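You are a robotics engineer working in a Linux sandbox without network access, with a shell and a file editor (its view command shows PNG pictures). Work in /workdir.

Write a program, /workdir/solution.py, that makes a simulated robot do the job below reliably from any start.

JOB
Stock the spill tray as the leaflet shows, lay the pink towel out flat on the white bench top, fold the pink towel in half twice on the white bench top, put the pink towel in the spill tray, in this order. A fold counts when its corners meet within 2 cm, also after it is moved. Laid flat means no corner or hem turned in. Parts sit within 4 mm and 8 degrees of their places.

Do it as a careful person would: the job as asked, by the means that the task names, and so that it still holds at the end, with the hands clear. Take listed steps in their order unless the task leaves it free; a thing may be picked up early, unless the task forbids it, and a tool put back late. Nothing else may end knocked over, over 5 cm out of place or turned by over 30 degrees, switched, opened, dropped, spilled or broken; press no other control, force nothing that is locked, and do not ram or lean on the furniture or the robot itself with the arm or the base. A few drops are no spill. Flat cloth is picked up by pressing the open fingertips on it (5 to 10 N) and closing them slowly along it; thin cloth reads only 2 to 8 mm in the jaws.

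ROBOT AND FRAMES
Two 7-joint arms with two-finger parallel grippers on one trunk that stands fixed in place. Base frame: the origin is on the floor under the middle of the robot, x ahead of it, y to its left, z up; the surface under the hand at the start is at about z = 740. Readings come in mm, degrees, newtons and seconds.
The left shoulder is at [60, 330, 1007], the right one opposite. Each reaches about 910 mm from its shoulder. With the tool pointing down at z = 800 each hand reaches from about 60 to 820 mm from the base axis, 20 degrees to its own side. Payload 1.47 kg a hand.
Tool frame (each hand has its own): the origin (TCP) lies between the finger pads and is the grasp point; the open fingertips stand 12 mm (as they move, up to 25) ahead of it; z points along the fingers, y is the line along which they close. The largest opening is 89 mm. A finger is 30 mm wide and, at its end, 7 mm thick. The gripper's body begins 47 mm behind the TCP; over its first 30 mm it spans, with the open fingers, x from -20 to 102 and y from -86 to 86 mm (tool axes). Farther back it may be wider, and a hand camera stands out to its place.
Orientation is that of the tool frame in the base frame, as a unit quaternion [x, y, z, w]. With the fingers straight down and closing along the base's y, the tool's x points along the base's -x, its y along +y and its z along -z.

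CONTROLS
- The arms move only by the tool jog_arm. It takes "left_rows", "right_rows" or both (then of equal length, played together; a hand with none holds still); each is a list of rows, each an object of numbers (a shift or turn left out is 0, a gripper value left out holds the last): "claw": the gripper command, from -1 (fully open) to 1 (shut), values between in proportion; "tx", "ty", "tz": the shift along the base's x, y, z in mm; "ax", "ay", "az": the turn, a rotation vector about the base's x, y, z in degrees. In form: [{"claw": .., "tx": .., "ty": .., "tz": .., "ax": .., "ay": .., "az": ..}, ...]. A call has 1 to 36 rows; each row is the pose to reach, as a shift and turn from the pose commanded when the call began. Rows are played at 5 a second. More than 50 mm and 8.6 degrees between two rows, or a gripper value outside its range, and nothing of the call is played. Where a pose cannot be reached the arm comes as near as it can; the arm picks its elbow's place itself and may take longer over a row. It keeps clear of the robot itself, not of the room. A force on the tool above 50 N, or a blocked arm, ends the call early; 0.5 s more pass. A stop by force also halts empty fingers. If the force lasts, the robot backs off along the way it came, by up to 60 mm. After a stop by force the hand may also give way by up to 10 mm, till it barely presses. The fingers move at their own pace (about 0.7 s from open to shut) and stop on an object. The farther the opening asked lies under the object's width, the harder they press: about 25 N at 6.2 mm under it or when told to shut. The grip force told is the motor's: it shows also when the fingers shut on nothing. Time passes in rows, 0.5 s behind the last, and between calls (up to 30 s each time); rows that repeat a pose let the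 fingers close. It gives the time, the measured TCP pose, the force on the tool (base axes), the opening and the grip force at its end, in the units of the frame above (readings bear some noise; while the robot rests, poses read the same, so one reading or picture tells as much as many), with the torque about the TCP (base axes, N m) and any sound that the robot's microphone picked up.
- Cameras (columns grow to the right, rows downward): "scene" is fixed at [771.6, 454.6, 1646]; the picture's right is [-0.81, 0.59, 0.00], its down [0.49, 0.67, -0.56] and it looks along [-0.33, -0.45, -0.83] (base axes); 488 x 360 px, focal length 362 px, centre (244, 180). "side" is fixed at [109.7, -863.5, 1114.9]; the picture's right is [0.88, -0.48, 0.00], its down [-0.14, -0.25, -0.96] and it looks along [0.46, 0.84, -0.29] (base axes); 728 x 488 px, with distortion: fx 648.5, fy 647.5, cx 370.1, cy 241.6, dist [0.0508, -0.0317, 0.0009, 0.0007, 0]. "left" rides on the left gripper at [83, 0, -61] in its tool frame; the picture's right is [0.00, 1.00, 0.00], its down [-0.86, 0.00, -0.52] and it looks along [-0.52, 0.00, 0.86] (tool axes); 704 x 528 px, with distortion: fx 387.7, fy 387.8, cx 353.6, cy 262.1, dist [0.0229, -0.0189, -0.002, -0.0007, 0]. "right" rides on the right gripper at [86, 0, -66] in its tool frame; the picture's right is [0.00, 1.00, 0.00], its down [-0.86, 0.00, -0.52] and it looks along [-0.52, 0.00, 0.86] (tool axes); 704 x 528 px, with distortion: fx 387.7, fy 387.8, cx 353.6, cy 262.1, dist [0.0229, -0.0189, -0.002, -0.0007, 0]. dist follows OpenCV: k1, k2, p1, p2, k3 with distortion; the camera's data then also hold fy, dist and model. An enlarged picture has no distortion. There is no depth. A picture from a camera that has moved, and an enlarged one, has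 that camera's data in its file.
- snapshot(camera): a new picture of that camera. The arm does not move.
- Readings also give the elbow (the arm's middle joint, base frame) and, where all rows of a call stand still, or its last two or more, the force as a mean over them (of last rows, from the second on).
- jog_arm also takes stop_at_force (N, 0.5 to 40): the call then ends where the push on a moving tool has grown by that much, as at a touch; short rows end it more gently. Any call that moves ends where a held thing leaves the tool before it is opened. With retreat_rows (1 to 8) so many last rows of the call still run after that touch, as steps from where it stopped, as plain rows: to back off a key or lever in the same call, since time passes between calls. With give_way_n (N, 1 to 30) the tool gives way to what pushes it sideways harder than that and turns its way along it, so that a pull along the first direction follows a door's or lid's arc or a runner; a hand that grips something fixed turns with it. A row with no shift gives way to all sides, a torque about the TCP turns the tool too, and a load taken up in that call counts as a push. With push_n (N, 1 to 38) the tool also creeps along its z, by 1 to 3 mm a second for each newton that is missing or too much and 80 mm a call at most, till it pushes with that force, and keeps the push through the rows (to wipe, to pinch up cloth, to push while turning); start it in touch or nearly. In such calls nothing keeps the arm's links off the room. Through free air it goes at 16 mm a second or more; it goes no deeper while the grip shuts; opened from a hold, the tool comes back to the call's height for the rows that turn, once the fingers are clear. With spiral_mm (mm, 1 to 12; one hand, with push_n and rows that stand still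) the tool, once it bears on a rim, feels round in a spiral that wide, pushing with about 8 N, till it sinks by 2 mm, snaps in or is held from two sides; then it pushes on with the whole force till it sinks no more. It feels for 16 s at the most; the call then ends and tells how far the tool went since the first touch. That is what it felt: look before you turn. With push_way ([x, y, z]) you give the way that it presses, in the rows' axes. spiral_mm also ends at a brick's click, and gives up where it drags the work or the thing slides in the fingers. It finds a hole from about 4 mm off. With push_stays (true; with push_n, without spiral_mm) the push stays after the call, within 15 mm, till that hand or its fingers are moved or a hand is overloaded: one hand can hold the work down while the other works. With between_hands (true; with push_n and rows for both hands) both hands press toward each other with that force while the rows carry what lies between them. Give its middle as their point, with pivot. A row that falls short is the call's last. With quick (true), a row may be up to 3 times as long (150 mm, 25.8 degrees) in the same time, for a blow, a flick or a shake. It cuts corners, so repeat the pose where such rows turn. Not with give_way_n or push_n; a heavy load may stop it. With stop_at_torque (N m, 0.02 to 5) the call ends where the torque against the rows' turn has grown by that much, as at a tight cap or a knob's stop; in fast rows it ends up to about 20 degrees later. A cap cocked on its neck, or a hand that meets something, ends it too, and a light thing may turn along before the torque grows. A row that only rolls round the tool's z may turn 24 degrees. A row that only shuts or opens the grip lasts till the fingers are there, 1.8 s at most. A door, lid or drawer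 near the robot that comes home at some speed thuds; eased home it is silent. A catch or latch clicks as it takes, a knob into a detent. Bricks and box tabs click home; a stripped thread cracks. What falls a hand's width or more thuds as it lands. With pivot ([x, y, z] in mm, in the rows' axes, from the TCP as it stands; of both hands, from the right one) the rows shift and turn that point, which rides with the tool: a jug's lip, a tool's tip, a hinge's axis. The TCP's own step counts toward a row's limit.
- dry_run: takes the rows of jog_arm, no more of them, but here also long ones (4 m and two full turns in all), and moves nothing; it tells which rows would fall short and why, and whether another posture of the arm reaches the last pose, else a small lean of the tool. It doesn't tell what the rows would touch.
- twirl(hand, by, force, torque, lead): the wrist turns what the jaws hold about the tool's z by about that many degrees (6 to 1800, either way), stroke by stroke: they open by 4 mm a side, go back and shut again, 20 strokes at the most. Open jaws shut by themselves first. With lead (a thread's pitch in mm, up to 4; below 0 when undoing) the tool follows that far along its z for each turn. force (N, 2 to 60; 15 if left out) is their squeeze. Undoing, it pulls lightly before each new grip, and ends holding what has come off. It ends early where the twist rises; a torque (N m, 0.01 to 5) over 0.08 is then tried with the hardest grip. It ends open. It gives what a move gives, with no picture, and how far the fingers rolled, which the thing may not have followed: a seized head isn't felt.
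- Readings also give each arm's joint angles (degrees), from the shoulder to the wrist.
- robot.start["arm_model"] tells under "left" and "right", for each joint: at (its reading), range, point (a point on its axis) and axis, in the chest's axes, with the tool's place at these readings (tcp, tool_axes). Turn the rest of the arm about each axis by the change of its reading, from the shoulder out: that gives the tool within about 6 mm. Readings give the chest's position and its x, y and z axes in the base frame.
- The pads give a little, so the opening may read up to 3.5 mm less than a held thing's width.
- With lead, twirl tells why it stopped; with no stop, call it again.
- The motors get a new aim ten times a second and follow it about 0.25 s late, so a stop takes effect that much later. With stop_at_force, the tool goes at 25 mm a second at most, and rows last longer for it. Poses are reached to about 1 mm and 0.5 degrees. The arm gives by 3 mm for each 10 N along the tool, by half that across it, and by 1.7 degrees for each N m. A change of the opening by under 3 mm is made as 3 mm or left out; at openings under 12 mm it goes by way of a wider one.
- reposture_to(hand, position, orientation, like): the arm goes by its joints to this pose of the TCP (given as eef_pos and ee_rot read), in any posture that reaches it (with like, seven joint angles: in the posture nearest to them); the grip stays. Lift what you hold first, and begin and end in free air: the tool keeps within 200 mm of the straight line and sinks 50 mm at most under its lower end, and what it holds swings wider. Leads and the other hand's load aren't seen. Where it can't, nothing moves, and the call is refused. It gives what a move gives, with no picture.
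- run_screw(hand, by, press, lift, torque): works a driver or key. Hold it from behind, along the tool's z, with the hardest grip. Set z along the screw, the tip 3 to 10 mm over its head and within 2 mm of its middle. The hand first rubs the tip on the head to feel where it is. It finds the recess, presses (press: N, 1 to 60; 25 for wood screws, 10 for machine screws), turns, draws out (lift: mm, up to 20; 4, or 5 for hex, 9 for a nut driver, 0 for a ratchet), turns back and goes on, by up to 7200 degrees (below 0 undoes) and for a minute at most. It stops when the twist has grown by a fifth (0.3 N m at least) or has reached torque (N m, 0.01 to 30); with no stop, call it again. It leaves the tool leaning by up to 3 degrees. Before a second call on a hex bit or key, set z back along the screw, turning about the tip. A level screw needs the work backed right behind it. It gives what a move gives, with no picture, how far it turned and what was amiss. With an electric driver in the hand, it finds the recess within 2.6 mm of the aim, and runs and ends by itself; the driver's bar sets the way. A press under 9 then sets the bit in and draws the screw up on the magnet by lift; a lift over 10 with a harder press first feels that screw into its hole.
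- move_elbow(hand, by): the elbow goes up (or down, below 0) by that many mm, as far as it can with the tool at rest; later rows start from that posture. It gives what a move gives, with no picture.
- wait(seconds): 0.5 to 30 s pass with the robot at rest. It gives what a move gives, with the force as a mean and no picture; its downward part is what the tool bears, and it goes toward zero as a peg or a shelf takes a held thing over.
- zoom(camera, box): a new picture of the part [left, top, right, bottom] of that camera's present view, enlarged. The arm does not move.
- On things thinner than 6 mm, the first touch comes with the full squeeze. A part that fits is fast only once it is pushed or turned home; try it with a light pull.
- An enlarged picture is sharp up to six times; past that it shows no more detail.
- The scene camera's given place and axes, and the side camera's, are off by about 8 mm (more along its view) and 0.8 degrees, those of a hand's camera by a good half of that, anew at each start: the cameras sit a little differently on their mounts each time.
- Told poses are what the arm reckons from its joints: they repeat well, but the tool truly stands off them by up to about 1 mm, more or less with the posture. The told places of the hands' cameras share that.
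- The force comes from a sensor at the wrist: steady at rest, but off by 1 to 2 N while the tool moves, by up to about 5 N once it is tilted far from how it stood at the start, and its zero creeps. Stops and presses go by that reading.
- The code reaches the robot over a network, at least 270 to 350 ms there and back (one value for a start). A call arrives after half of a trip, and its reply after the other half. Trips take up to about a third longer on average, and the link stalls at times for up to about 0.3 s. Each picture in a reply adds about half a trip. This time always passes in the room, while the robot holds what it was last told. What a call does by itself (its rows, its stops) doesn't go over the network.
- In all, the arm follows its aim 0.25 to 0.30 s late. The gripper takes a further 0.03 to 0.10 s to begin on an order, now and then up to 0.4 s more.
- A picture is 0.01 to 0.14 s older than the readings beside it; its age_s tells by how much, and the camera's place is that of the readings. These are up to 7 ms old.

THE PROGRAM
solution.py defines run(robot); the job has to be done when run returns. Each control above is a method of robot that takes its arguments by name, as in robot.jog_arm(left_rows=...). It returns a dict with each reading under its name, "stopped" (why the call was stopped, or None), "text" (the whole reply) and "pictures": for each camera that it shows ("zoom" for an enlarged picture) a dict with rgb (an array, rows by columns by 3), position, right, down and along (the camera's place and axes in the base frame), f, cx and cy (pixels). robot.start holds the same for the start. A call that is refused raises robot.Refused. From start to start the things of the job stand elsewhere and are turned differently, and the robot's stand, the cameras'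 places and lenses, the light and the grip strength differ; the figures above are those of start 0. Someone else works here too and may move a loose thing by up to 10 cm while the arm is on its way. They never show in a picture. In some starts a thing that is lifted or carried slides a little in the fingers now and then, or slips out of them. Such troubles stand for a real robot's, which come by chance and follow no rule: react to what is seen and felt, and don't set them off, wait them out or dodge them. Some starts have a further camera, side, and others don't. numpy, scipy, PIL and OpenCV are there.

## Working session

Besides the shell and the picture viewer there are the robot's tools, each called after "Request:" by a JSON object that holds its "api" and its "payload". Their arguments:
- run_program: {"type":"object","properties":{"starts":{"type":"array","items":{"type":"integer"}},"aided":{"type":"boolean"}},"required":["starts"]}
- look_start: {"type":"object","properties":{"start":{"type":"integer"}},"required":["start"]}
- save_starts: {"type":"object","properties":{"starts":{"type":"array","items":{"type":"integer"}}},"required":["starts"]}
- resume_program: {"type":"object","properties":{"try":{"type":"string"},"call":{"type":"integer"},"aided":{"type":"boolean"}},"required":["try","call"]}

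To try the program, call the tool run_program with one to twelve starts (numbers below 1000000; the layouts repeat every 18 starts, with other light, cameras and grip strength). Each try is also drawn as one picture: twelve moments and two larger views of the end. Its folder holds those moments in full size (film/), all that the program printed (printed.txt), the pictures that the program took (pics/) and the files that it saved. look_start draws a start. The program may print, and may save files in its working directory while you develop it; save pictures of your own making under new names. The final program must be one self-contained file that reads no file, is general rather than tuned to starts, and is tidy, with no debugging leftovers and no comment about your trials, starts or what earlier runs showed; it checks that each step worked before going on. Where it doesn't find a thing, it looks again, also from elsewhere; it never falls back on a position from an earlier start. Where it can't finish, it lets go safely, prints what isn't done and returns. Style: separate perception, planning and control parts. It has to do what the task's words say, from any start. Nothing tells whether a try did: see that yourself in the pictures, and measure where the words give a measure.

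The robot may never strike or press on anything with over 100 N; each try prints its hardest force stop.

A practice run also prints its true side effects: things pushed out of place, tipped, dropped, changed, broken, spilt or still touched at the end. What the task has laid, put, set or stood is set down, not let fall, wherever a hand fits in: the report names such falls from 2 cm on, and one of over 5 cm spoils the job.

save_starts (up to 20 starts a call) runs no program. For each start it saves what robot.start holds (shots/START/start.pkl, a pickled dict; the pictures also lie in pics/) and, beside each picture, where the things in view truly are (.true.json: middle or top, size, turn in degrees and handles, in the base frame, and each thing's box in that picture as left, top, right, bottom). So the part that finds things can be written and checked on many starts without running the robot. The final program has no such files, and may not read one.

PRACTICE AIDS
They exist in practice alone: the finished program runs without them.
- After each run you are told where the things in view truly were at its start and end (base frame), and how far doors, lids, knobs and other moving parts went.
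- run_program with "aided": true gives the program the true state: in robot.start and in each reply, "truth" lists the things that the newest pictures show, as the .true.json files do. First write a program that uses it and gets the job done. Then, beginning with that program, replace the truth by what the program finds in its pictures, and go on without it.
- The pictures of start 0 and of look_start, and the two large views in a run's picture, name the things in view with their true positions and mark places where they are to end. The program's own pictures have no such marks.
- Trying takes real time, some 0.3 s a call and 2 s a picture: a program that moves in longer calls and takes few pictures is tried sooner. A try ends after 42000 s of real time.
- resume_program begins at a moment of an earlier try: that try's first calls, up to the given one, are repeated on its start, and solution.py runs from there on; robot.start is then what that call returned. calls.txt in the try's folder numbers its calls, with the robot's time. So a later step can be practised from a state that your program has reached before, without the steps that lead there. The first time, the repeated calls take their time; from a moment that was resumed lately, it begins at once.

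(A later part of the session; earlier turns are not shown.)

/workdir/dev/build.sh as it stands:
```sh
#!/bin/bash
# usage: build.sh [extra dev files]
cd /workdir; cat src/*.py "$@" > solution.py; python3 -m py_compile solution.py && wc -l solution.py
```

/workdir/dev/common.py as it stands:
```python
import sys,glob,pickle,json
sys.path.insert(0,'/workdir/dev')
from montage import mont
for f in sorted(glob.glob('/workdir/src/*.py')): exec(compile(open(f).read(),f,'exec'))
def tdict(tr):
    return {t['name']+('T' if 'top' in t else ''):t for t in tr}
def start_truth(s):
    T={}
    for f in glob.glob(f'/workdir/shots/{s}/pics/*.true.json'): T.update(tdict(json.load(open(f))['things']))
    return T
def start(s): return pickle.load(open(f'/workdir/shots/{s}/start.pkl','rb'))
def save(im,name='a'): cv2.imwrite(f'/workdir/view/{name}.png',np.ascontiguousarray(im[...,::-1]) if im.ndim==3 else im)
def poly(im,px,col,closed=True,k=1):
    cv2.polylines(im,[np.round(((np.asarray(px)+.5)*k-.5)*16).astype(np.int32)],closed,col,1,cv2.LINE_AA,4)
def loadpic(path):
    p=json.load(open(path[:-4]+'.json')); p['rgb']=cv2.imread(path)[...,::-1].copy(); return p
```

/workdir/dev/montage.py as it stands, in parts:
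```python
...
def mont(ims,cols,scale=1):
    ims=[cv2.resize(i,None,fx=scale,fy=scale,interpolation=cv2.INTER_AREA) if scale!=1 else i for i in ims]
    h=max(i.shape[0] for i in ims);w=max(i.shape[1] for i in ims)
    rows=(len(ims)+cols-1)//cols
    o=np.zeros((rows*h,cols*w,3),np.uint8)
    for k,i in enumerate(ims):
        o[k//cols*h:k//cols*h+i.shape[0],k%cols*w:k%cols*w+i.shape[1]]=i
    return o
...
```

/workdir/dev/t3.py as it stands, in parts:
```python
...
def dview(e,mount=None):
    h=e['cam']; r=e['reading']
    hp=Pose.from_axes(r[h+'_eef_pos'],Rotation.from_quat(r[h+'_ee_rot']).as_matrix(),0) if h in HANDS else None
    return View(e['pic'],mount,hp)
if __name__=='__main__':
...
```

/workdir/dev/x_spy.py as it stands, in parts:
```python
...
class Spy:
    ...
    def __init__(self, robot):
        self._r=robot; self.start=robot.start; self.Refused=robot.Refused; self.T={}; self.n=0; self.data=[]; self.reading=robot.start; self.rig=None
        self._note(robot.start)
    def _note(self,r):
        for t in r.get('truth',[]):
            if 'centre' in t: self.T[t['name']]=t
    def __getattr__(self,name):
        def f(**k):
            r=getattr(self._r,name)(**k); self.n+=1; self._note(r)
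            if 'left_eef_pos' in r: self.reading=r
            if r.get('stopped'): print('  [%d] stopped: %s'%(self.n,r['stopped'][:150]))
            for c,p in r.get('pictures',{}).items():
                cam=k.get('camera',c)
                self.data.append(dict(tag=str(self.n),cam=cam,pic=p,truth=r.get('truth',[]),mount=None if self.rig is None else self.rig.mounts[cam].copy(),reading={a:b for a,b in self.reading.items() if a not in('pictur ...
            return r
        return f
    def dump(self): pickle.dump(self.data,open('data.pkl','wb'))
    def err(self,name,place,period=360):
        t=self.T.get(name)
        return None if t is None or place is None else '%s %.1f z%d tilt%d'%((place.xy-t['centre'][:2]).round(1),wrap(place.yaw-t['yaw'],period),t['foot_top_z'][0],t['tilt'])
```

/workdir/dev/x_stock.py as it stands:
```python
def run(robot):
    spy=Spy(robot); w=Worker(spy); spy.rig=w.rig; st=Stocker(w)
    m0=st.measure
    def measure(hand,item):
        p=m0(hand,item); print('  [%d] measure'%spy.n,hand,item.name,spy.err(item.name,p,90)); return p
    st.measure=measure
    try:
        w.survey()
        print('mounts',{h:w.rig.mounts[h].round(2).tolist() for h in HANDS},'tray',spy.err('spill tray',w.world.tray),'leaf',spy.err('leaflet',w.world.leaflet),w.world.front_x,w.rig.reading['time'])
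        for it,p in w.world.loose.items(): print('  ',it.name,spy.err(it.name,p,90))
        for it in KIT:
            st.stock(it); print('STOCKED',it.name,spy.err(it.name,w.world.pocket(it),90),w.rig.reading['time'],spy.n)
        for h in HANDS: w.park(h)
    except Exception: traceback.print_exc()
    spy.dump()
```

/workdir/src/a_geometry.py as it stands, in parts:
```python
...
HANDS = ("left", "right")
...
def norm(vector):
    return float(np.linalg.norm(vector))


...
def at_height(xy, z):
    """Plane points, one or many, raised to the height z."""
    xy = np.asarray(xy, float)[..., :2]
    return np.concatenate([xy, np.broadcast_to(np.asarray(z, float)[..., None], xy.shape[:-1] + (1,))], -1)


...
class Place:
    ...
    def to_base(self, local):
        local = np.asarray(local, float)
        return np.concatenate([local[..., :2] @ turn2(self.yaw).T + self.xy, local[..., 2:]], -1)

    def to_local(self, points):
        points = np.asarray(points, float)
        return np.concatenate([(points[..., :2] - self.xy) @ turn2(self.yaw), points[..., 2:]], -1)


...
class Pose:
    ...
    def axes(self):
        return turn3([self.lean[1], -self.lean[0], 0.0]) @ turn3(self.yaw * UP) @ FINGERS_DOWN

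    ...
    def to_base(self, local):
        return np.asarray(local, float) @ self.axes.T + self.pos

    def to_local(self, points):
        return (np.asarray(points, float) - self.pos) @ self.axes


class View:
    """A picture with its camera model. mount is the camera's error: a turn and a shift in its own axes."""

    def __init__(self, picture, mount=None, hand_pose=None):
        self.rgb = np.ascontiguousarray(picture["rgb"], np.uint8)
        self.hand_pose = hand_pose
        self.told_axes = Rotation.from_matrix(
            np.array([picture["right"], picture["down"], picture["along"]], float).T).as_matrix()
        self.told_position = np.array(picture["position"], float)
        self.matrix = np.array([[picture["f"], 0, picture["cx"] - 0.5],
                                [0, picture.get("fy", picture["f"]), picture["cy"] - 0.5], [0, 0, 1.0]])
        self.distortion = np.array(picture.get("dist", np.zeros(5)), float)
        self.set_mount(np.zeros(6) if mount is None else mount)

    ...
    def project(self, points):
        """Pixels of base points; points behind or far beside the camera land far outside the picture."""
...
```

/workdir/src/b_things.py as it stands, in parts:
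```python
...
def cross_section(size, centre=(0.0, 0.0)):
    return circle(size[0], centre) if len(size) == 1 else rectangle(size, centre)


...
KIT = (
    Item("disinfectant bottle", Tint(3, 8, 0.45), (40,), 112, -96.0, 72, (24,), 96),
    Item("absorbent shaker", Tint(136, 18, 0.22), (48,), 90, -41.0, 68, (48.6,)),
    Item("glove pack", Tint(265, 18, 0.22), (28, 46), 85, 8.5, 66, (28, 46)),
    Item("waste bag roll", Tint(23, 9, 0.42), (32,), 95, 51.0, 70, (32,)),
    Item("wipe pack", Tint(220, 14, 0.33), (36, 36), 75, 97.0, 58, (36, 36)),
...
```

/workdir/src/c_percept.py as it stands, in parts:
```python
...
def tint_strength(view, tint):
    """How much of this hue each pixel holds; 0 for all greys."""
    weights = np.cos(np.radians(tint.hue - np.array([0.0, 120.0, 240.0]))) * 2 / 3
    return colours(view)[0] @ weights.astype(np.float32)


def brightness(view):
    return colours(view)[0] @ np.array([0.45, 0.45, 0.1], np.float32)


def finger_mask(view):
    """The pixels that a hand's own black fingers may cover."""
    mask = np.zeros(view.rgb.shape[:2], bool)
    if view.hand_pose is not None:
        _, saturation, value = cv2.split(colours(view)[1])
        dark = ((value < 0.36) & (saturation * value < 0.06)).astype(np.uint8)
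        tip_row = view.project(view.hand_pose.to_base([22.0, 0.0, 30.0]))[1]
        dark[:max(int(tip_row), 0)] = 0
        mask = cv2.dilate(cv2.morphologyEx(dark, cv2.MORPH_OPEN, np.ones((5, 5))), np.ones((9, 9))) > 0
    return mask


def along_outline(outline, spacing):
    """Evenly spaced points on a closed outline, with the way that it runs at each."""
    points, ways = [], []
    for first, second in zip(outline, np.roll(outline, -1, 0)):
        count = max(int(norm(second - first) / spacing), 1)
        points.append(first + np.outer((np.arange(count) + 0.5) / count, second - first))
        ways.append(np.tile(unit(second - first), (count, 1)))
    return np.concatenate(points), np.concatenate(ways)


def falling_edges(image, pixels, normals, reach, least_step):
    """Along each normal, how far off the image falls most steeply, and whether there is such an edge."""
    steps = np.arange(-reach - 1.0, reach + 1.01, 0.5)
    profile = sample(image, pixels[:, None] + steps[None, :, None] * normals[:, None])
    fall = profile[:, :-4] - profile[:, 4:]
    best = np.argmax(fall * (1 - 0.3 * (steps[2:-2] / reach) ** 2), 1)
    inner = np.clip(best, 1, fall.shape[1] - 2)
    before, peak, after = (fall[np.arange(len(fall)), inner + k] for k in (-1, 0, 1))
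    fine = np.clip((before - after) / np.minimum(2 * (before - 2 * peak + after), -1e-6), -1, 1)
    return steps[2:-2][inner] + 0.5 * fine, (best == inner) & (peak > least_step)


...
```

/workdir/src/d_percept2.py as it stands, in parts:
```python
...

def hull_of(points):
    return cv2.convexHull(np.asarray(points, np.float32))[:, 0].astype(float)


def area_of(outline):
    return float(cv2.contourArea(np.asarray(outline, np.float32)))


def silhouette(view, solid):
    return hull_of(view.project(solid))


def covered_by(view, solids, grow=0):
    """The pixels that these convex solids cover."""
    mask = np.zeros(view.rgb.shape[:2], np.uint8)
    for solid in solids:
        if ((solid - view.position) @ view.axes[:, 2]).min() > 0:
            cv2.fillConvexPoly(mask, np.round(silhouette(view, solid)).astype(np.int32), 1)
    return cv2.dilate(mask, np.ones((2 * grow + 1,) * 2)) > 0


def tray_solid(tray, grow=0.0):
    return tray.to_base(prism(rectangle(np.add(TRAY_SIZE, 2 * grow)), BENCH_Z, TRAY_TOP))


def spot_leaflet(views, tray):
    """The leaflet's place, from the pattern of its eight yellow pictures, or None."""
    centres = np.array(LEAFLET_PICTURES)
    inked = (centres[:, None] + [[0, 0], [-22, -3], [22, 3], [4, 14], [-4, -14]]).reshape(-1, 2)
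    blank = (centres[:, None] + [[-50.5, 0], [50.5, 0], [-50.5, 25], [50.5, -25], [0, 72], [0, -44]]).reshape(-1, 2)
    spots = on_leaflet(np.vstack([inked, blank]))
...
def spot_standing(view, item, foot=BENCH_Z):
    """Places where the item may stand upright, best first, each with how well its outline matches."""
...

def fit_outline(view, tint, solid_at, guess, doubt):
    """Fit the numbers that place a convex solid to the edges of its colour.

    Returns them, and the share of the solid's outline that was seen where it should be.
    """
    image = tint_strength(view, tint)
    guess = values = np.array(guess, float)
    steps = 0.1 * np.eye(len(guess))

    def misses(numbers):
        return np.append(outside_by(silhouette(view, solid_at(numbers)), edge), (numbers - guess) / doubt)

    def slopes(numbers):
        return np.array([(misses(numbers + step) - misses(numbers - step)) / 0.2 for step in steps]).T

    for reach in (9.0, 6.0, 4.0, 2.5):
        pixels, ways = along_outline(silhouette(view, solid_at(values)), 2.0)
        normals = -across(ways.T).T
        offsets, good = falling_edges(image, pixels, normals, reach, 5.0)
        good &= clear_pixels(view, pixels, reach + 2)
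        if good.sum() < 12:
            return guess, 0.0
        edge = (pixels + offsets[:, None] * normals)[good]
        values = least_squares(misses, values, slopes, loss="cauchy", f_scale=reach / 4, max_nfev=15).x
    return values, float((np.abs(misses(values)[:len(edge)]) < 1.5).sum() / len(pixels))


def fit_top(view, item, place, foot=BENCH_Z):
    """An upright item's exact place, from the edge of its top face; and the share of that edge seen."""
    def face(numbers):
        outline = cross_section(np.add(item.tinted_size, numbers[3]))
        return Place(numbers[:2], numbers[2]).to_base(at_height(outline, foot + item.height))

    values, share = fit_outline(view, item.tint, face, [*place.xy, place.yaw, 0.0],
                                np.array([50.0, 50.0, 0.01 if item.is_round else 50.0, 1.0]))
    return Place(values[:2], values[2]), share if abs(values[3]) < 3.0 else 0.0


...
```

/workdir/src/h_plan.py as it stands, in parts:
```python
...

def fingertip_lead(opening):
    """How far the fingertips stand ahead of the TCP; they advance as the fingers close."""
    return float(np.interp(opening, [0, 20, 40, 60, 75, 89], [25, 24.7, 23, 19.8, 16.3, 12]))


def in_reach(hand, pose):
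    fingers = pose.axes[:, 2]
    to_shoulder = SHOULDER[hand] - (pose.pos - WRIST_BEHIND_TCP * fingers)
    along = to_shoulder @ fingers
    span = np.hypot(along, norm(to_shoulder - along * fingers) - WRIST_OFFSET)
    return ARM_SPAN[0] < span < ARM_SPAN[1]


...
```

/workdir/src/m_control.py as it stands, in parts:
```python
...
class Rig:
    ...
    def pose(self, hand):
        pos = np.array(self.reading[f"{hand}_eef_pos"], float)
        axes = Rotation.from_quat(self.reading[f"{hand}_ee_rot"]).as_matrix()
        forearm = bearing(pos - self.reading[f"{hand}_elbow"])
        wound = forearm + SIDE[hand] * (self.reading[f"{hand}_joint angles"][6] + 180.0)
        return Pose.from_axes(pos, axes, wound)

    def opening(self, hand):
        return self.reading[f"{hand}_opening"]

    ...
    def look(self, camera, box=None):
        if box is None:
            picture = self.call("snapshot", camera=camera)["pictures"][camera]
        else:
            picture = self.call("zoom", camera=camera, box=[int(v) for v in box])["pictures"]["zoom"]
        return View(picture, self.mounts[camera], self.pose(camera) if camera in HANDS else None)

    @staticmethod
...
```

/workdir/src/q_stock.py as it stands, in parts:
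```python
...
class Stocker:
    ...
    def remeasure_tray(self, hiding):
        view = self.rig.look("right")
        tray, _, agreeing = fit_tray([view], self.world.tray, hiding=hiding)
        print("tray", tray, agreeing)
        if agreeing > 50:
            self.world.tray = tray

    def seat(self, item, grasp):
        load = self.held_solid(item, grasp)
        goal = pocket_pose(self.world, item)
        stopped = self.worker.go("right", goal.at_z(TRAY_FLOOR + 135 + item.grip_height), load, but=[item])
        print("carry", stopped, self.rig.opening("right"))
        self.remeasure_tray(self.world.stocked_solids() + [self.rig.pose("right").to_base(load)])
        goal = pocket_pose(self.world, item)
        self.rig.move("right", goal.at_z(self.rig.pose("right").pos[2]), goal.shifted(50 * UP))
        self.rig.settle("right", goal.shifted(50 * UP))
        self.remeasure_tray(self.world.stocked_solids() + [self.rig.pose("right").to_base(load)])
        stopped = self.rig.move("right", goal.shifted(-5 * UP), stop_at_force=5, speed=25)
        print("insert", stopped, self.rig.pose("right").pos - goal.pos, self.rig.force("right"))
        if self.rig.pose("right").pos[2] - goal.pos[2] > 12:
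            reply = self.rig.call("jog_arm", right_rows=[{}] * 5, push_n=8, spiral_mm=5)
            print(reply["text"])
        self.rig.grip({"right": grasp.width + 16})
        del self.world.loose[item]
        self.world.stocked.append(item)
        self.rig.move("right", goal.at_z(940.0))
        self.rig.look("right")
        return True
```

```bash
cd /workdir; cat > dev/t7.py <<'E'
exec(open('/workdir/dev/t3.py').read().split("if __name__")[0])
ims=[]
for run,tag in(('004_start0','62'),('004_start8','76'),('004_start8','74'),('004_start8','54'),('004_start8','51'),('004_start8','58')):
    d=pickle.load(open(f'runs/{run}/data.pkl','rb'))
    e=[x for x in d if int(x['tag'])>=int(tag)][0]; v=dview(e,e['mount']); it=KIT[1]
    f=spot_standing(v,it); im=v.rgb.copy()
    print(tag,e['tag'],f[:2])
    if f:
        q,sh=fit_top(v,it,f[0][1]); print(q,sh)
        poly(im,v.project(q.to_base(at_height(cross_section(it.tinted_size),740+it.height))),(255,255,0))
    im[finger_mask(v)]//=2; im[finger_mask(v),0]+=60
    ims.append(im)
save(mont(ims,3,.8))
E
python3 dev/t7.py
```

```text
62 62 [(0.9520761625875902, Place(xy=array([302.5 , 373.95]), yaw=0.0))]
Place(xy=array([305.11, 373.96]), yaw=np.float64(-8.254414334540777e-07)) 0.4016393442622951
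76 76 [(0.9185292191911022, Place(xy=array([646.53, -20.11]), yaw=0.0))]
Place(xy=array([646.83, -19.52]), yaw=np.float64(4.545247719437821e-06)) 0.4648648648648649
74 74 [(0.8710526081010401, Place(xy=array([646.69, -20.28]), yaw=0.0)), (0.708692435412609, Place(xy=array([640.79, -23.73]), yaw=0.0))]
Place(xy=array([646.84, -19.14]), yaw=np.float64(1.496534382027096e-06)) 0.6642335766423357
54 54 []
51 51 []
58 58 []
```

View /workdir/view/a.png

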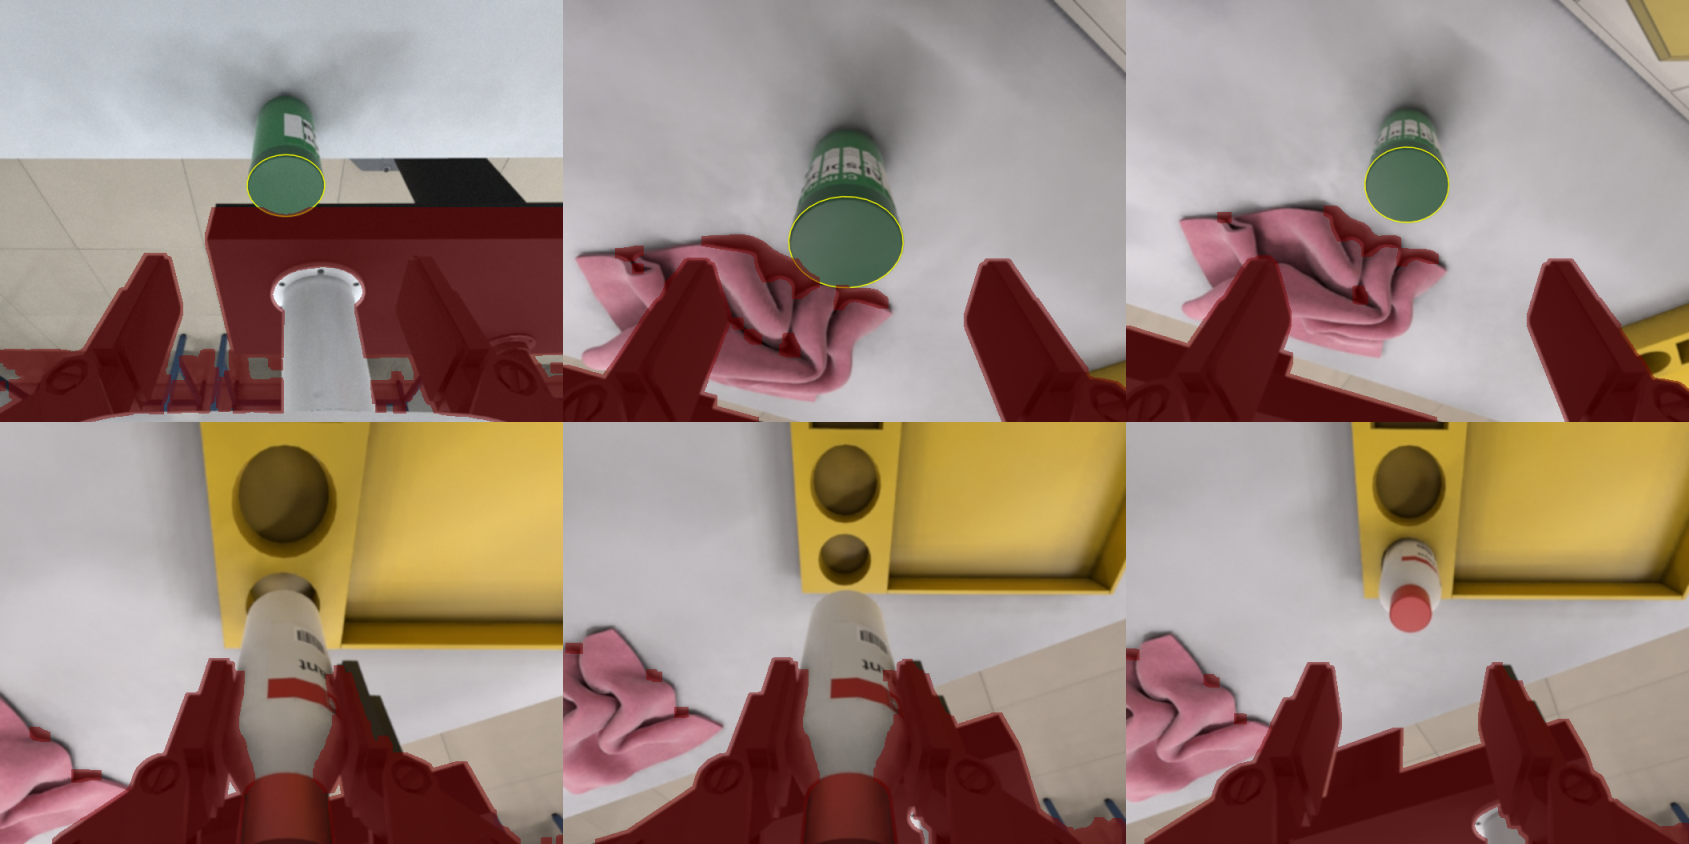

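```bash
cd /workdir; python3 - <<'E'
s=open('src/c_percept.py').read()
i=s.index('def finger_mask'); j=s.index('def along_outline')
s=s[:i]+'''def hull_of(points):
    return cv2.convexHull(np.asarray(points, np.float32))[:, 0].astype(float)


def area_of(outline):
    return float(cv2.contourArea(np.asarray(outline, np.float32)))


def silhouette(view, solid):
    return hull_of(view.project(solid))


def covered_by(view, solids, grow=0):
    """The pixels that these convex solids cover."""
    mask = np.zeros(view.rgb.shape[:2], np.uint8)
    for solid in solids:
        if ((solid - view.position) @ view.axes[:, 2]).min() > 0:
            cv2.fillConvexPoly(mask, np.round(silhouette(view, solid)).astype(np.int32), 1)
    return cv2.dilate(mask, np.ones((2 * grow + 1,) * 2)) > 0


def finger_mask(view):
    """The pixels that a hand's own fingers cover."""
    if not hasattr(view, "fingers"):
        solids = [] if view.hand_pose is None else map(view.hand_pose.to_base, finger_solids(view.opening))
        view.fingers = covered_by(view, solids, 5)
    return view.fingers


'''+s[j:]
s=s.replace('''def falling_edges(image, pixels, normals, reach, least_step):
    """Along each normal, how far off the image falls most steeply, and whether there is such an edge."""
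''','''def find_edges(image, pixels, normals, reach, least_step):
    """How far along each normal the nearest strong edge lies, and whether there is one.

    In an image of one channel an edge is a fall; in a colour image it is any change.
    """
''').replace('''    fall = profile[:, :-4] - profile[:, 4:]
''','''    fall = profile[:, :-4] - profile[:, 4:]
    if fall.ndim == 3:
        fall = np.linalg.norm(fall, axis=2)
''').replace('falling_edges','find_edges')
open('src/c_percept.py','w').write(s)
s=open('src/d_percept2.py').read()
i=s.index('def hull_of'); j=s.index('def tray_solid')
s=s[:i]+s[j:]
s=s.replace('falling_edges','find_edges').replace('def fit_outline(view, tint, solid_at','def fit_outline(view, image, solid_at').replace("    image = tint_strength(view, tint)\n    guess","    guess")
s=s.replace("to the edges of its colour.","to the edges in an image of the view.")
s=s.replace("""    values, share = fit_outline(view, item.tint, face,""","""    image = np.dstack([tint_strength(view, item.tint), 0.4 * brightness(view)])
    values, share = fit_outline(view, image, face,""").replace("normals, reach, 5.0)","normals, reach, 3.0)")
open('src/d_percept2.py','w').write(s)
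s=open('src/a_geometry.py').read()
s=s.replace("def __init__(self, picture, mount=None, hand_pose=None):","def __init__(self, picture, mount=None, hand_pose=None, opening=None):").replace("        self.hand_pose = hand_pose\n","        self.hand_pose, self.opening = hand_pose, opening\n")
open('src/a_geometry.py','w').write(s)
s=open('src/m_control.py').read()
s=s.replace("        return View(picture, self.mounts[camera], self.pose(camera) if camera in HANDS else None)\n","""        if camera in HANDS:
            return View(picture, self.mounts[camera], self.pose(camera), self.opening(camera))
        return View(picture)
""")
open('src/m_control.py','w').write(s)
s=open('src/h_plan.py').read()
i=s.index('def fingertip_lead'); j=s.index('def in_reach')
lead=s[i:j]; s=s[:i]+s[j:]
open('src/h_plan.py','w').write(s)
s=open('src/b_things.py').read()
s+='\n'+lead+'''def finger_solids(opening):
    """The pads and knuckles of both fingers, as convex solids in the tool frame."""
    half, lead = opening / 2, fingertip_lead(opening)
    parts = [((-15, 15), (half, half + 7), (lead - 62, lead)), ((-8, 8), (half + 7, half + 15), (lead - 62, lead - 7)),
             ((-17, 17), (half + 3, half + 36), (-80, lead - 43)), ((-17, 17), (0, 86), (-85, -62))]
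    return [np.array(list(itertools.product(*part)), float) * [1, side, 1] for part in parts for side in (-1, 1)]

'''
open('src/b_things.py','w').write(s)
s=open('dev/t3.py').read()
s=s.replace("return View(e['pic'],mount,hp)","return View(e['pic'],mount,hp,r.get(h+'_opening'))")
open('dev/t3.py','w').write(s)
E
python3 dev/t7.py
```

```text
62 62 [(0.9520761625875902, Place(xy=array([302.5 , 373.95]), yaw=0.0))]
Place(xy=array([303.76, 374.02]), yaw=np.float64(-2.9499639466988246e-06)) 0.8728813559322034
76 76 [(0.9185292191911022, Place(xy=array([646.53, -20.11]), yaw=0.0))]
Place(xy=array([646.09, -19.99]), yaw=np.float64(7.314571720295559e-06)) 0.7967032967032966
74 74 [(0.8710526081010401, Place(xy=array([646.69, -20.28]), yaw=0.0)), (0.708692435412609, Place(xy=array([640.79, -23.73]), yaw=0.0))]
Place(xy=array([646.16, -19.64]), yaw=np.float64(2.112873202334847e-07)) 0.8455882352941176
54 54 []
51 51 []
58 58 []
```

View /workdir/view/a.png

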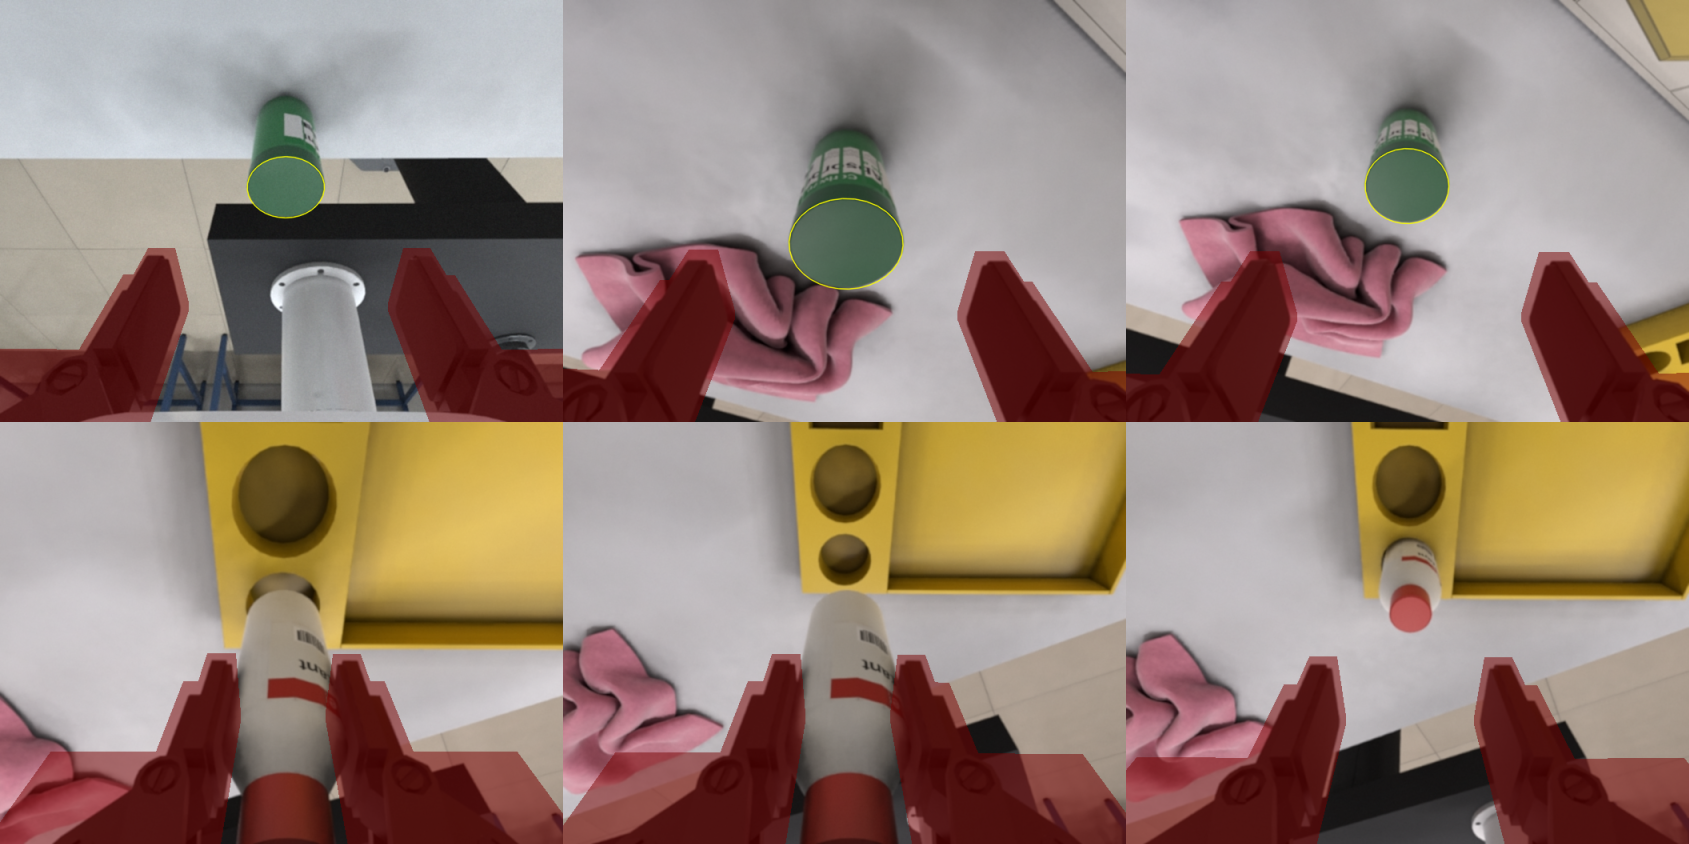

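```bash
cd /workdir; ls -l --time-style=full-iso runs/004_start0 runs/004_start8 | cut -c30-; python3 - <<'E'
s=open('dev/x_spy.py').read()
s=s.replace("r=getattr(self._r,name)(**k); self.n+=1; self._note(r)","t0=time.time(); r=getattr(self._r,name)(**k); self.n+=1; self._note(r); self.real[name]=self.real.get(name,0)+time.time()-t0")
s=s.replace("self.rig=None\n","self.rig=None; self.real={}; self.t0=time.time()\n")
s=s.replace("def dump(self): pickle","def dump(self): print('REAL',round(time.time()-self.t0),{k:round(v) for k,v in self.real.items()},len(self.data),'pics'); pickle")
s=s.replace("r['stopped'][:150]","r['stopped'][:90]")
open('dev/x_spy.py','w').write(s)
s=open('dev/x_stock.py').read()
s=s.replace("    st.measure=measure\n","""    st.measure=measure
    r0=st.remeasure_tray
    def rt(h):
        r0(h); it=KIT[len(w.world.stocked)]; t=spy.T.get(it.name); p=w.rig.pose('right')
        print('  [%d] inhand'%spy.n,p.to_local(t['centre'])-[0,0,it.grip_height-it.height/2],t['tilt'],'tray',spy.err('spill tray',w.world.tray))
    st.remeasure_tray=rt
""")
s=s.replace("    try:\n","    import sys; sys.stdout=open('log.txt','w',buffering=1)\n    try:\n").replace("traceback.print_exc()","traceback.print_exc(file=sys.stdout)")
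open('dev/x_stock.py','w').write(s)
s=open('src/q_stock.py').read()
s=s.replace('print("tray", tray, agreeing)','print("tray", agreeing)').replace('print("insert", stopped,','print("insert", bool(stopped),')
open('src/q_stock.py','w').write(s)
E
dev/build.sh dev/x_spy.py dev/x_stock.py
```

```text
2311 1970-01-01 00:00:00.000000000 +0000 calls.txt
8478 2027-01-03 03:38:17.477011432 +0000 data.pkl
4096 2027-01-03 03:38:26.009011743 +0000 film
8208 1970-01-01 00:00:00.000000000 +0000 film.png
4096 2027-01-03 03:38:17.342727583 +0000 pics
2174 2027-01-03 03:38:17.449011431 +0000 printed.txt
6926 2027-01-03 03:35:05.322851898 +0000 solution.py



2926 1970-01-01 00:00:00.000000000 +0000 calls.txt
1553 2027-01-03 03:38:53.953012765 +0000 data.pkl
4096 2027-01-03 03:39:09.097013318 +0000 film
7520 1970-01-01 00:00:00.000000000 +0000 film.png
4096 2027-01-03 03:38:52.320404978 +0000 pics
2911 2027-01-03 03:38:53.905012763 +0000 printed.txt
6926 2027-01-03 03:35:05.611978371 +0000 solution.py
1292 solution.py
```

Request:
{"api": "run_program", "payload": {"starts": [0,1,2,3,4,5], "aided": true}}

```text
start 0: the program ran to its end; ended at 361 s after 188 calls; force stops 0; side effects: none; picture: runs/005_start0/film.png
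truly, at the start (base frame, mm): spill tray middle [490.0, -303.0, 756.0], turned -81.0 degrees; disinfectant bottle middle [702.0, 285.0, 796.0], turned -88.0 degrees; absorbent shaker middle [304.0, 374.0, 785.0], turned -3.0 degrees; glove pack middle [615.0, 338.0, 782.0], turned 157.0 degrees; waste bag roll middle [610.0, 0.0, 787.0], turned -9.0 degrees; wipe pack middle [514.0, 270.0, 777.0], turned 22.0 degrees; pink towel middle [468.0, 81.0, 760.0], its own corners [[483.0, 97.0, 743.0], [551.0, -11.0, 743.0], [387.0, -33.0, 743.0], [435.0, 246.0, 743.0]], 34% lying open; white bench top top [628.0, -30.0, 740.0], turned -90.0 degrees; spill tray top [456.0, -308.0, 744.0], turned -81.0 degrees; leaflet middle [799.0, -242.0, 873.0], turned -96.0 degrees
truly, at the end (base frame, mm): spill tray middle [490.0, -303.0, 756.0], turned -81.0 degrees; disinfectant bottle middle [572.0, -193.0, 800.0], turned 117.0 degrees; absorbent shaker middle [580.0, -245.0, 789.0], turned -163.0 degrees; glove pack middle [588.0, -295.0, 786.0], turned -81.0 degrees; waste bag roll middle [595.0, -337.0, 791.0], turned -135.0 degrees; wipe pack middle [602.0, -382.0, 781.0], turned -170.0 degrees; pink towel middle [468.0, 81.0, 760.0], its own corners [[483.0, 97.0, 743.0], [551.0, -11.0, 743.0], [387.0, -33.0, 743.0], [435.0, 246.0, 743.0]], 34% lying open; white bench top top [628.0, -30.0, 740.0], turned -90.0 degrees; spill tray top [456.0, -308.0, 744.0], turned -81.0 degrees

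start 1: the program ran to its end; ended at 73 s after 38 calls; force stops 0; side effects: none; picture: runs/005_start1/film.png
truly, at the start (base frame, mm): spill tray middle [484.0, -271.0, 756.0], turned 16.0 degrees; disinfectant bottle middle [358.0, 153.0, 796.0], turned -14.0 degrees; absorbent shaker middle [449.0, 480.0, 785.0], turned -115.0 degrees; glove pack middle [440.0, 267.0, 782.0], turned 145.0 degrees; waste bag roll middle [531.0, 184.0, 787.0], turned 37.0 degrees; wipe pack middle [663.0, 102.0, 777.0], turned -154.0 degrees; pink towel middle [420.0, -36.0, 759.0], its own corners [[440.0, -5.0, 743.0], [484.0, -128.0, 743.0], [335.0, -146.0, 743.0], [368.0, 123.0, 743.0]], 35% lying open; white bench top top [628.0, -80.0, 740.0], turned -90.0 degrees; spill tray top [494.0, -304.0, 744.0], turned 16.0 degrees
truly, at the end (base frame, mm): spill tray middle [484.0, -271.0, 756.0], turned 16.0 degrees; disinfectant bottle middle [358.0, 153.0, 796.0], turned -14.0 degrees; absorbent shaker middle [449.0, 480.0, 785.0], turned -115.0 degrees; glove pack middle [440.0, 267.0, 782.0], turned 145.0 degrees; waste bag roll middle [531.0, 184.0, 787.0], turned 37.0 degrees; wipe pack middle [663.0, 102.0, 777.0], turned -154.0 degrees; pink towel middle [420.0, -36.0, 759.0], its own corners [[440.0, -5.0, 743.0], [484.0, -128.0, 743.0], [335.0, -146.0, 743.0], [368.0, 123.0, 743.0]], 35% lying open; white bench top top [628.0, -80.0, 740.0], turned -90.0 degrees; spill tray top [494.0, -304.0, 744.0], turned 16.0 degrees; leaflet middle [862.0, -176.0, 873.0], turned -88.0 degrees

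start 2: the program ran to its end; ended at 95 s after 50 calls; force stops 0; side effects: spill bleach is still touched; picture: runs/005_start2/film.png
truly, at the start (base frame, mm): spill tray middle [429.0, -270.0, 756.0], turned 54.0 degrees; disinfectant bottle middle [503.0, 354.0, 796.0], turned -141.0 degrees; absorbent shaker middle [464.0, 249.0, 785.0], turned 12.0 degrees; glove pack middle [371.0, 421.0, 782.0], turned -113.0 degrees; waste bag roll middle [417.0, 346.0, 787.0], turned -64.0 degrees; wipe pack middle [677.0, 159.0, 777.0], turned -98.0 degrees; pink towel middle [420.0, 26.0, 761.0], its own corners [[448.0, 39.0, 743.0], [465.0, -98.0, 743.0], [296.0, -46.0, 743.0], [453.0, 50.0, 806.0]], 30% lying open; white bench top top [578.0, -80.0, 740.0], turned -90.0 degrees; spill tray top [457.0, -290.0, 744.0], turned 54.0 degrees; leaflet middle [740.0, -155.0, 873.0], turned -89.0 degrees
truly, at the end (base frame, mm): spill tray middle [429.0, -270.0, 756.0], turned 54.0 degrees; disinfectant bottle middle [330.0, 261.0, 796.0], turned -141.0 degrees; absorbent shaker middle [464.0, 249.0, 785.0], turned 12.0 degrees; glove pack middle [371.0, 421.0, 782.0], turned -113.0 degrees; waste bag roll middle [417.0, 346.0, 787.0], turned -64.0 degrees; wipe pack middle [677.0, 159.0, 777.0], turned -98.0 degrees; pink towel middle [420.0, 26.0, 761.0], its own corners [[448.0, 39.0, 743.0], [465.0, -98.0, 743.0], [296.0, -46.0, 743.0], [453.0, 50.0, 806.0]], 30% lying open; white bench top top [578.0, -80.0, 740.0], turned -90.0 degrees; spill tray top [457.0, -290.0, 744.0], turned 54.0 degrees

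start 3: the program ran to its end; ended at 308 s after 163 calls; force stops 0; side effects: none; picture: runs/005_start3/film.png
truly, at the start (base frame, mm): spill tray middle [477.0, -353.0, 756.0], turned -91.0 degrees; disinfectant bottle middle [304.0, 134.0, 796.0], turned -58.0 degrees; absorbent shaker middle [432.0, 260.0, 785.0], turned -72.0 degrees; glove pack middle [598.0, 238.0, 782.0], turned -166.0 degrees; waste bag roll middle [513.0, 22.0, 787.0], turned 0.0 degrees; wipe pack middle [591.0, -93.0, 777.0], turned -55.0 degrees; pink towel middle [350.0, -32.0, 760.0], its own corners [[371.0, -8.0, 743.0], [414.0, -140.0, 743.0], [258.0, -130.0, 746.0], [331.0, 135.0, 761.0]], 34% lying open; white bench top top [578.0, -130.0, 740.0], turned -90.0 degrees; spill tray top [442.0, -353.0, 744.0], turned -91.0 degrees; leaflet middle [770.0, -295.0, 873.0], turned -96.0 degrees
truly, at the end (base frame, mm): spill tray middle [491.0, -342.0, 756.0], turned -96.0 degrees; disinfectant bottle middle [598.0, -257.0, 800.0], turned 95.0 degrees; absorbent shaker middle [647.0, -301.0, 790.0], turned -73.0 degrees; glove pack middle [588.0, -360.0, 786.0], turned 84.0 degrees; waste bag roll middle [583.0, -403.0, 791.0], turned -142.0 degrees; wipe pack middle [578.0, -450.0, 781.0], turned 173.0 degrees; pink towel middle [350.0, -32.0, 759.0], its own corners [[371.0, -8.0, 743.0], [414.0, -140.0, 743.0], [258.0, -130.0, 746.0], [329.0, 139.0, 743.0]], 35% lying open; white bench top top [578.0, -130.0, 740.0], turned -90.0 degrees; spill tray top [457.0, -338.0, 744.0], turned -96.0 degrees

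start 4: the program ran to its end; ended at 324 s after 170 calls; force stops 0; side effects: spill wipes is still touched; picture: runs/005_start4/film.png
truly, at the start (base frame, mm): spill tray middle [388.0, -199.0, 756.0], turned -179.0 degrees; disinfectant bottle middle [307.0, 213.0, 796.0], turned -99.0 degrees; absorbent shaker middle [555.0, 251.0, 785.0], turned 101.0 degrees; glove pack middle [404.0, 327.0, 782.0], turned 59.0 degrees; waste bag roll middle [578.0, 158.0, 787.0], turned -79.0 degrees; wipe pack middle [603.0, 422.0, 777.0], turned 69.0 degrees; pink towel middle [388.0, 94.0, 758.0], its own corners [[414.0, 114.0, 743.0], [454.0, -22.0, 743.0], [296.0, -16.0, 743.0], [369.0, 263.0, 743.0]], 38% lying open; white bench top top [578.0, -30.0, 740.0], turned -90.0 degrees; spill tray top [388.0, -164.0, 744.0], turned -179.0 degrees; leaflet middle [737.0, -85.0, 873.0], turned -92.0 degrees
truly, at the end (base frame, mm): spill tray middle [387.0, -200.0, 756.0], turned -179.0 degrees; disinfectant bottle middle [381.0, -200.0, 764.0], turned 139.0 degrees; absorbent shaker middle [429.0, -298.0, 789.0], turned -33.0 degrees; glove pack middle [381.0, -300.0, 786.0], turned 1.0 degrees; waste bag roll middle [338.0, -301.0, 791.0], turned -120.0 degrees; wipe pack middle [566.0, 99.0, 778.0], turned 69.0 degrees; pink towel middle [388.0, 94.0, 758.0], its own corners [[414.0, 114.0, 743.0], [454.0, -22.0, 743.0], [296.0, -16.0, 743.0], [369.0, 263.0, 743.0]], 38% lying open; white bench top top [578.0, -30.0, 740.0], turned -90.0 degrees; spill tray top [387.0, -166.0, 744.0], turned -179.0 degrees; leaflet middle [737.0, -85.0, 873.0], turned -92.0 degrees

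start 5: the program ran to its end; ended at 322 s after 163 calls; force stops 0; side effects: none; picture: runs/005_start5/film.png
truly, at the start (base frame, mm): spill tray middle [544.0, -403.0, 756.0], turned 38.0 degrees; disinfectant bottle middle [695.0, 284.0, 796.0], turned -37.0 degrees; absorbent shaker middle [441.0, 190.0, 785.0], turned 105.0 degrees; glove pack middle [758.0, 162.0, 782.0], turned -99.0 degrees; waste bag roll middle [746.0, -96.0, 787.0], turned 18.0 degrees; wipe pack middle [499.0, -160.0, 777.0], turned 79.0 degrees; pink towel middle [468.0, 37.0, 761.0], its own corners [[481.0, 65.0, 743.0], [559.0, -49.0, 743.0], [397.0, -85.0, 743.0], [471.0, 85.0, 805.0]], 29% lying open; white bench top top [678.0, -130.0, 740.0], turned -90.0 degrees; spill tray top [565.0, -430.0, 744.0], turned 38.0 degrees
truly, at the end (base frame, mm): spill tray middle [544.0, -404.0, 756.0], turned 38.0 degrees; disinfectant bottle middle [408.0, -386.0, 800.0], turned -29.0 degrees; absorbent shaker middle [451.0, -351.0, 789.0], turned 37.0 degrees; glove pack middle [490.0, -321.0, 786.0], turned -142.0 degrees; waste bag roll middle [522.0, -295.0, 791.0], turned 26.0 degrees; wipe pack middle [608.0, -219.0, 773.0], turned 132.0 degrees; pink towel middle [468.0, 37.0, 761.0], its own corners [[481.0, 65.0, 743.0], [559.0, -49.0, 743.0], [397.0, -85.0, 743.0], [471.0, 85.0, 805.0]], 29% lying open; white bench top top [678.0, -130.0, 740.0], turned -90.0 degrees; spill tray top [566.0, -431.0, 744.0], turned 38.0 degrees
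```

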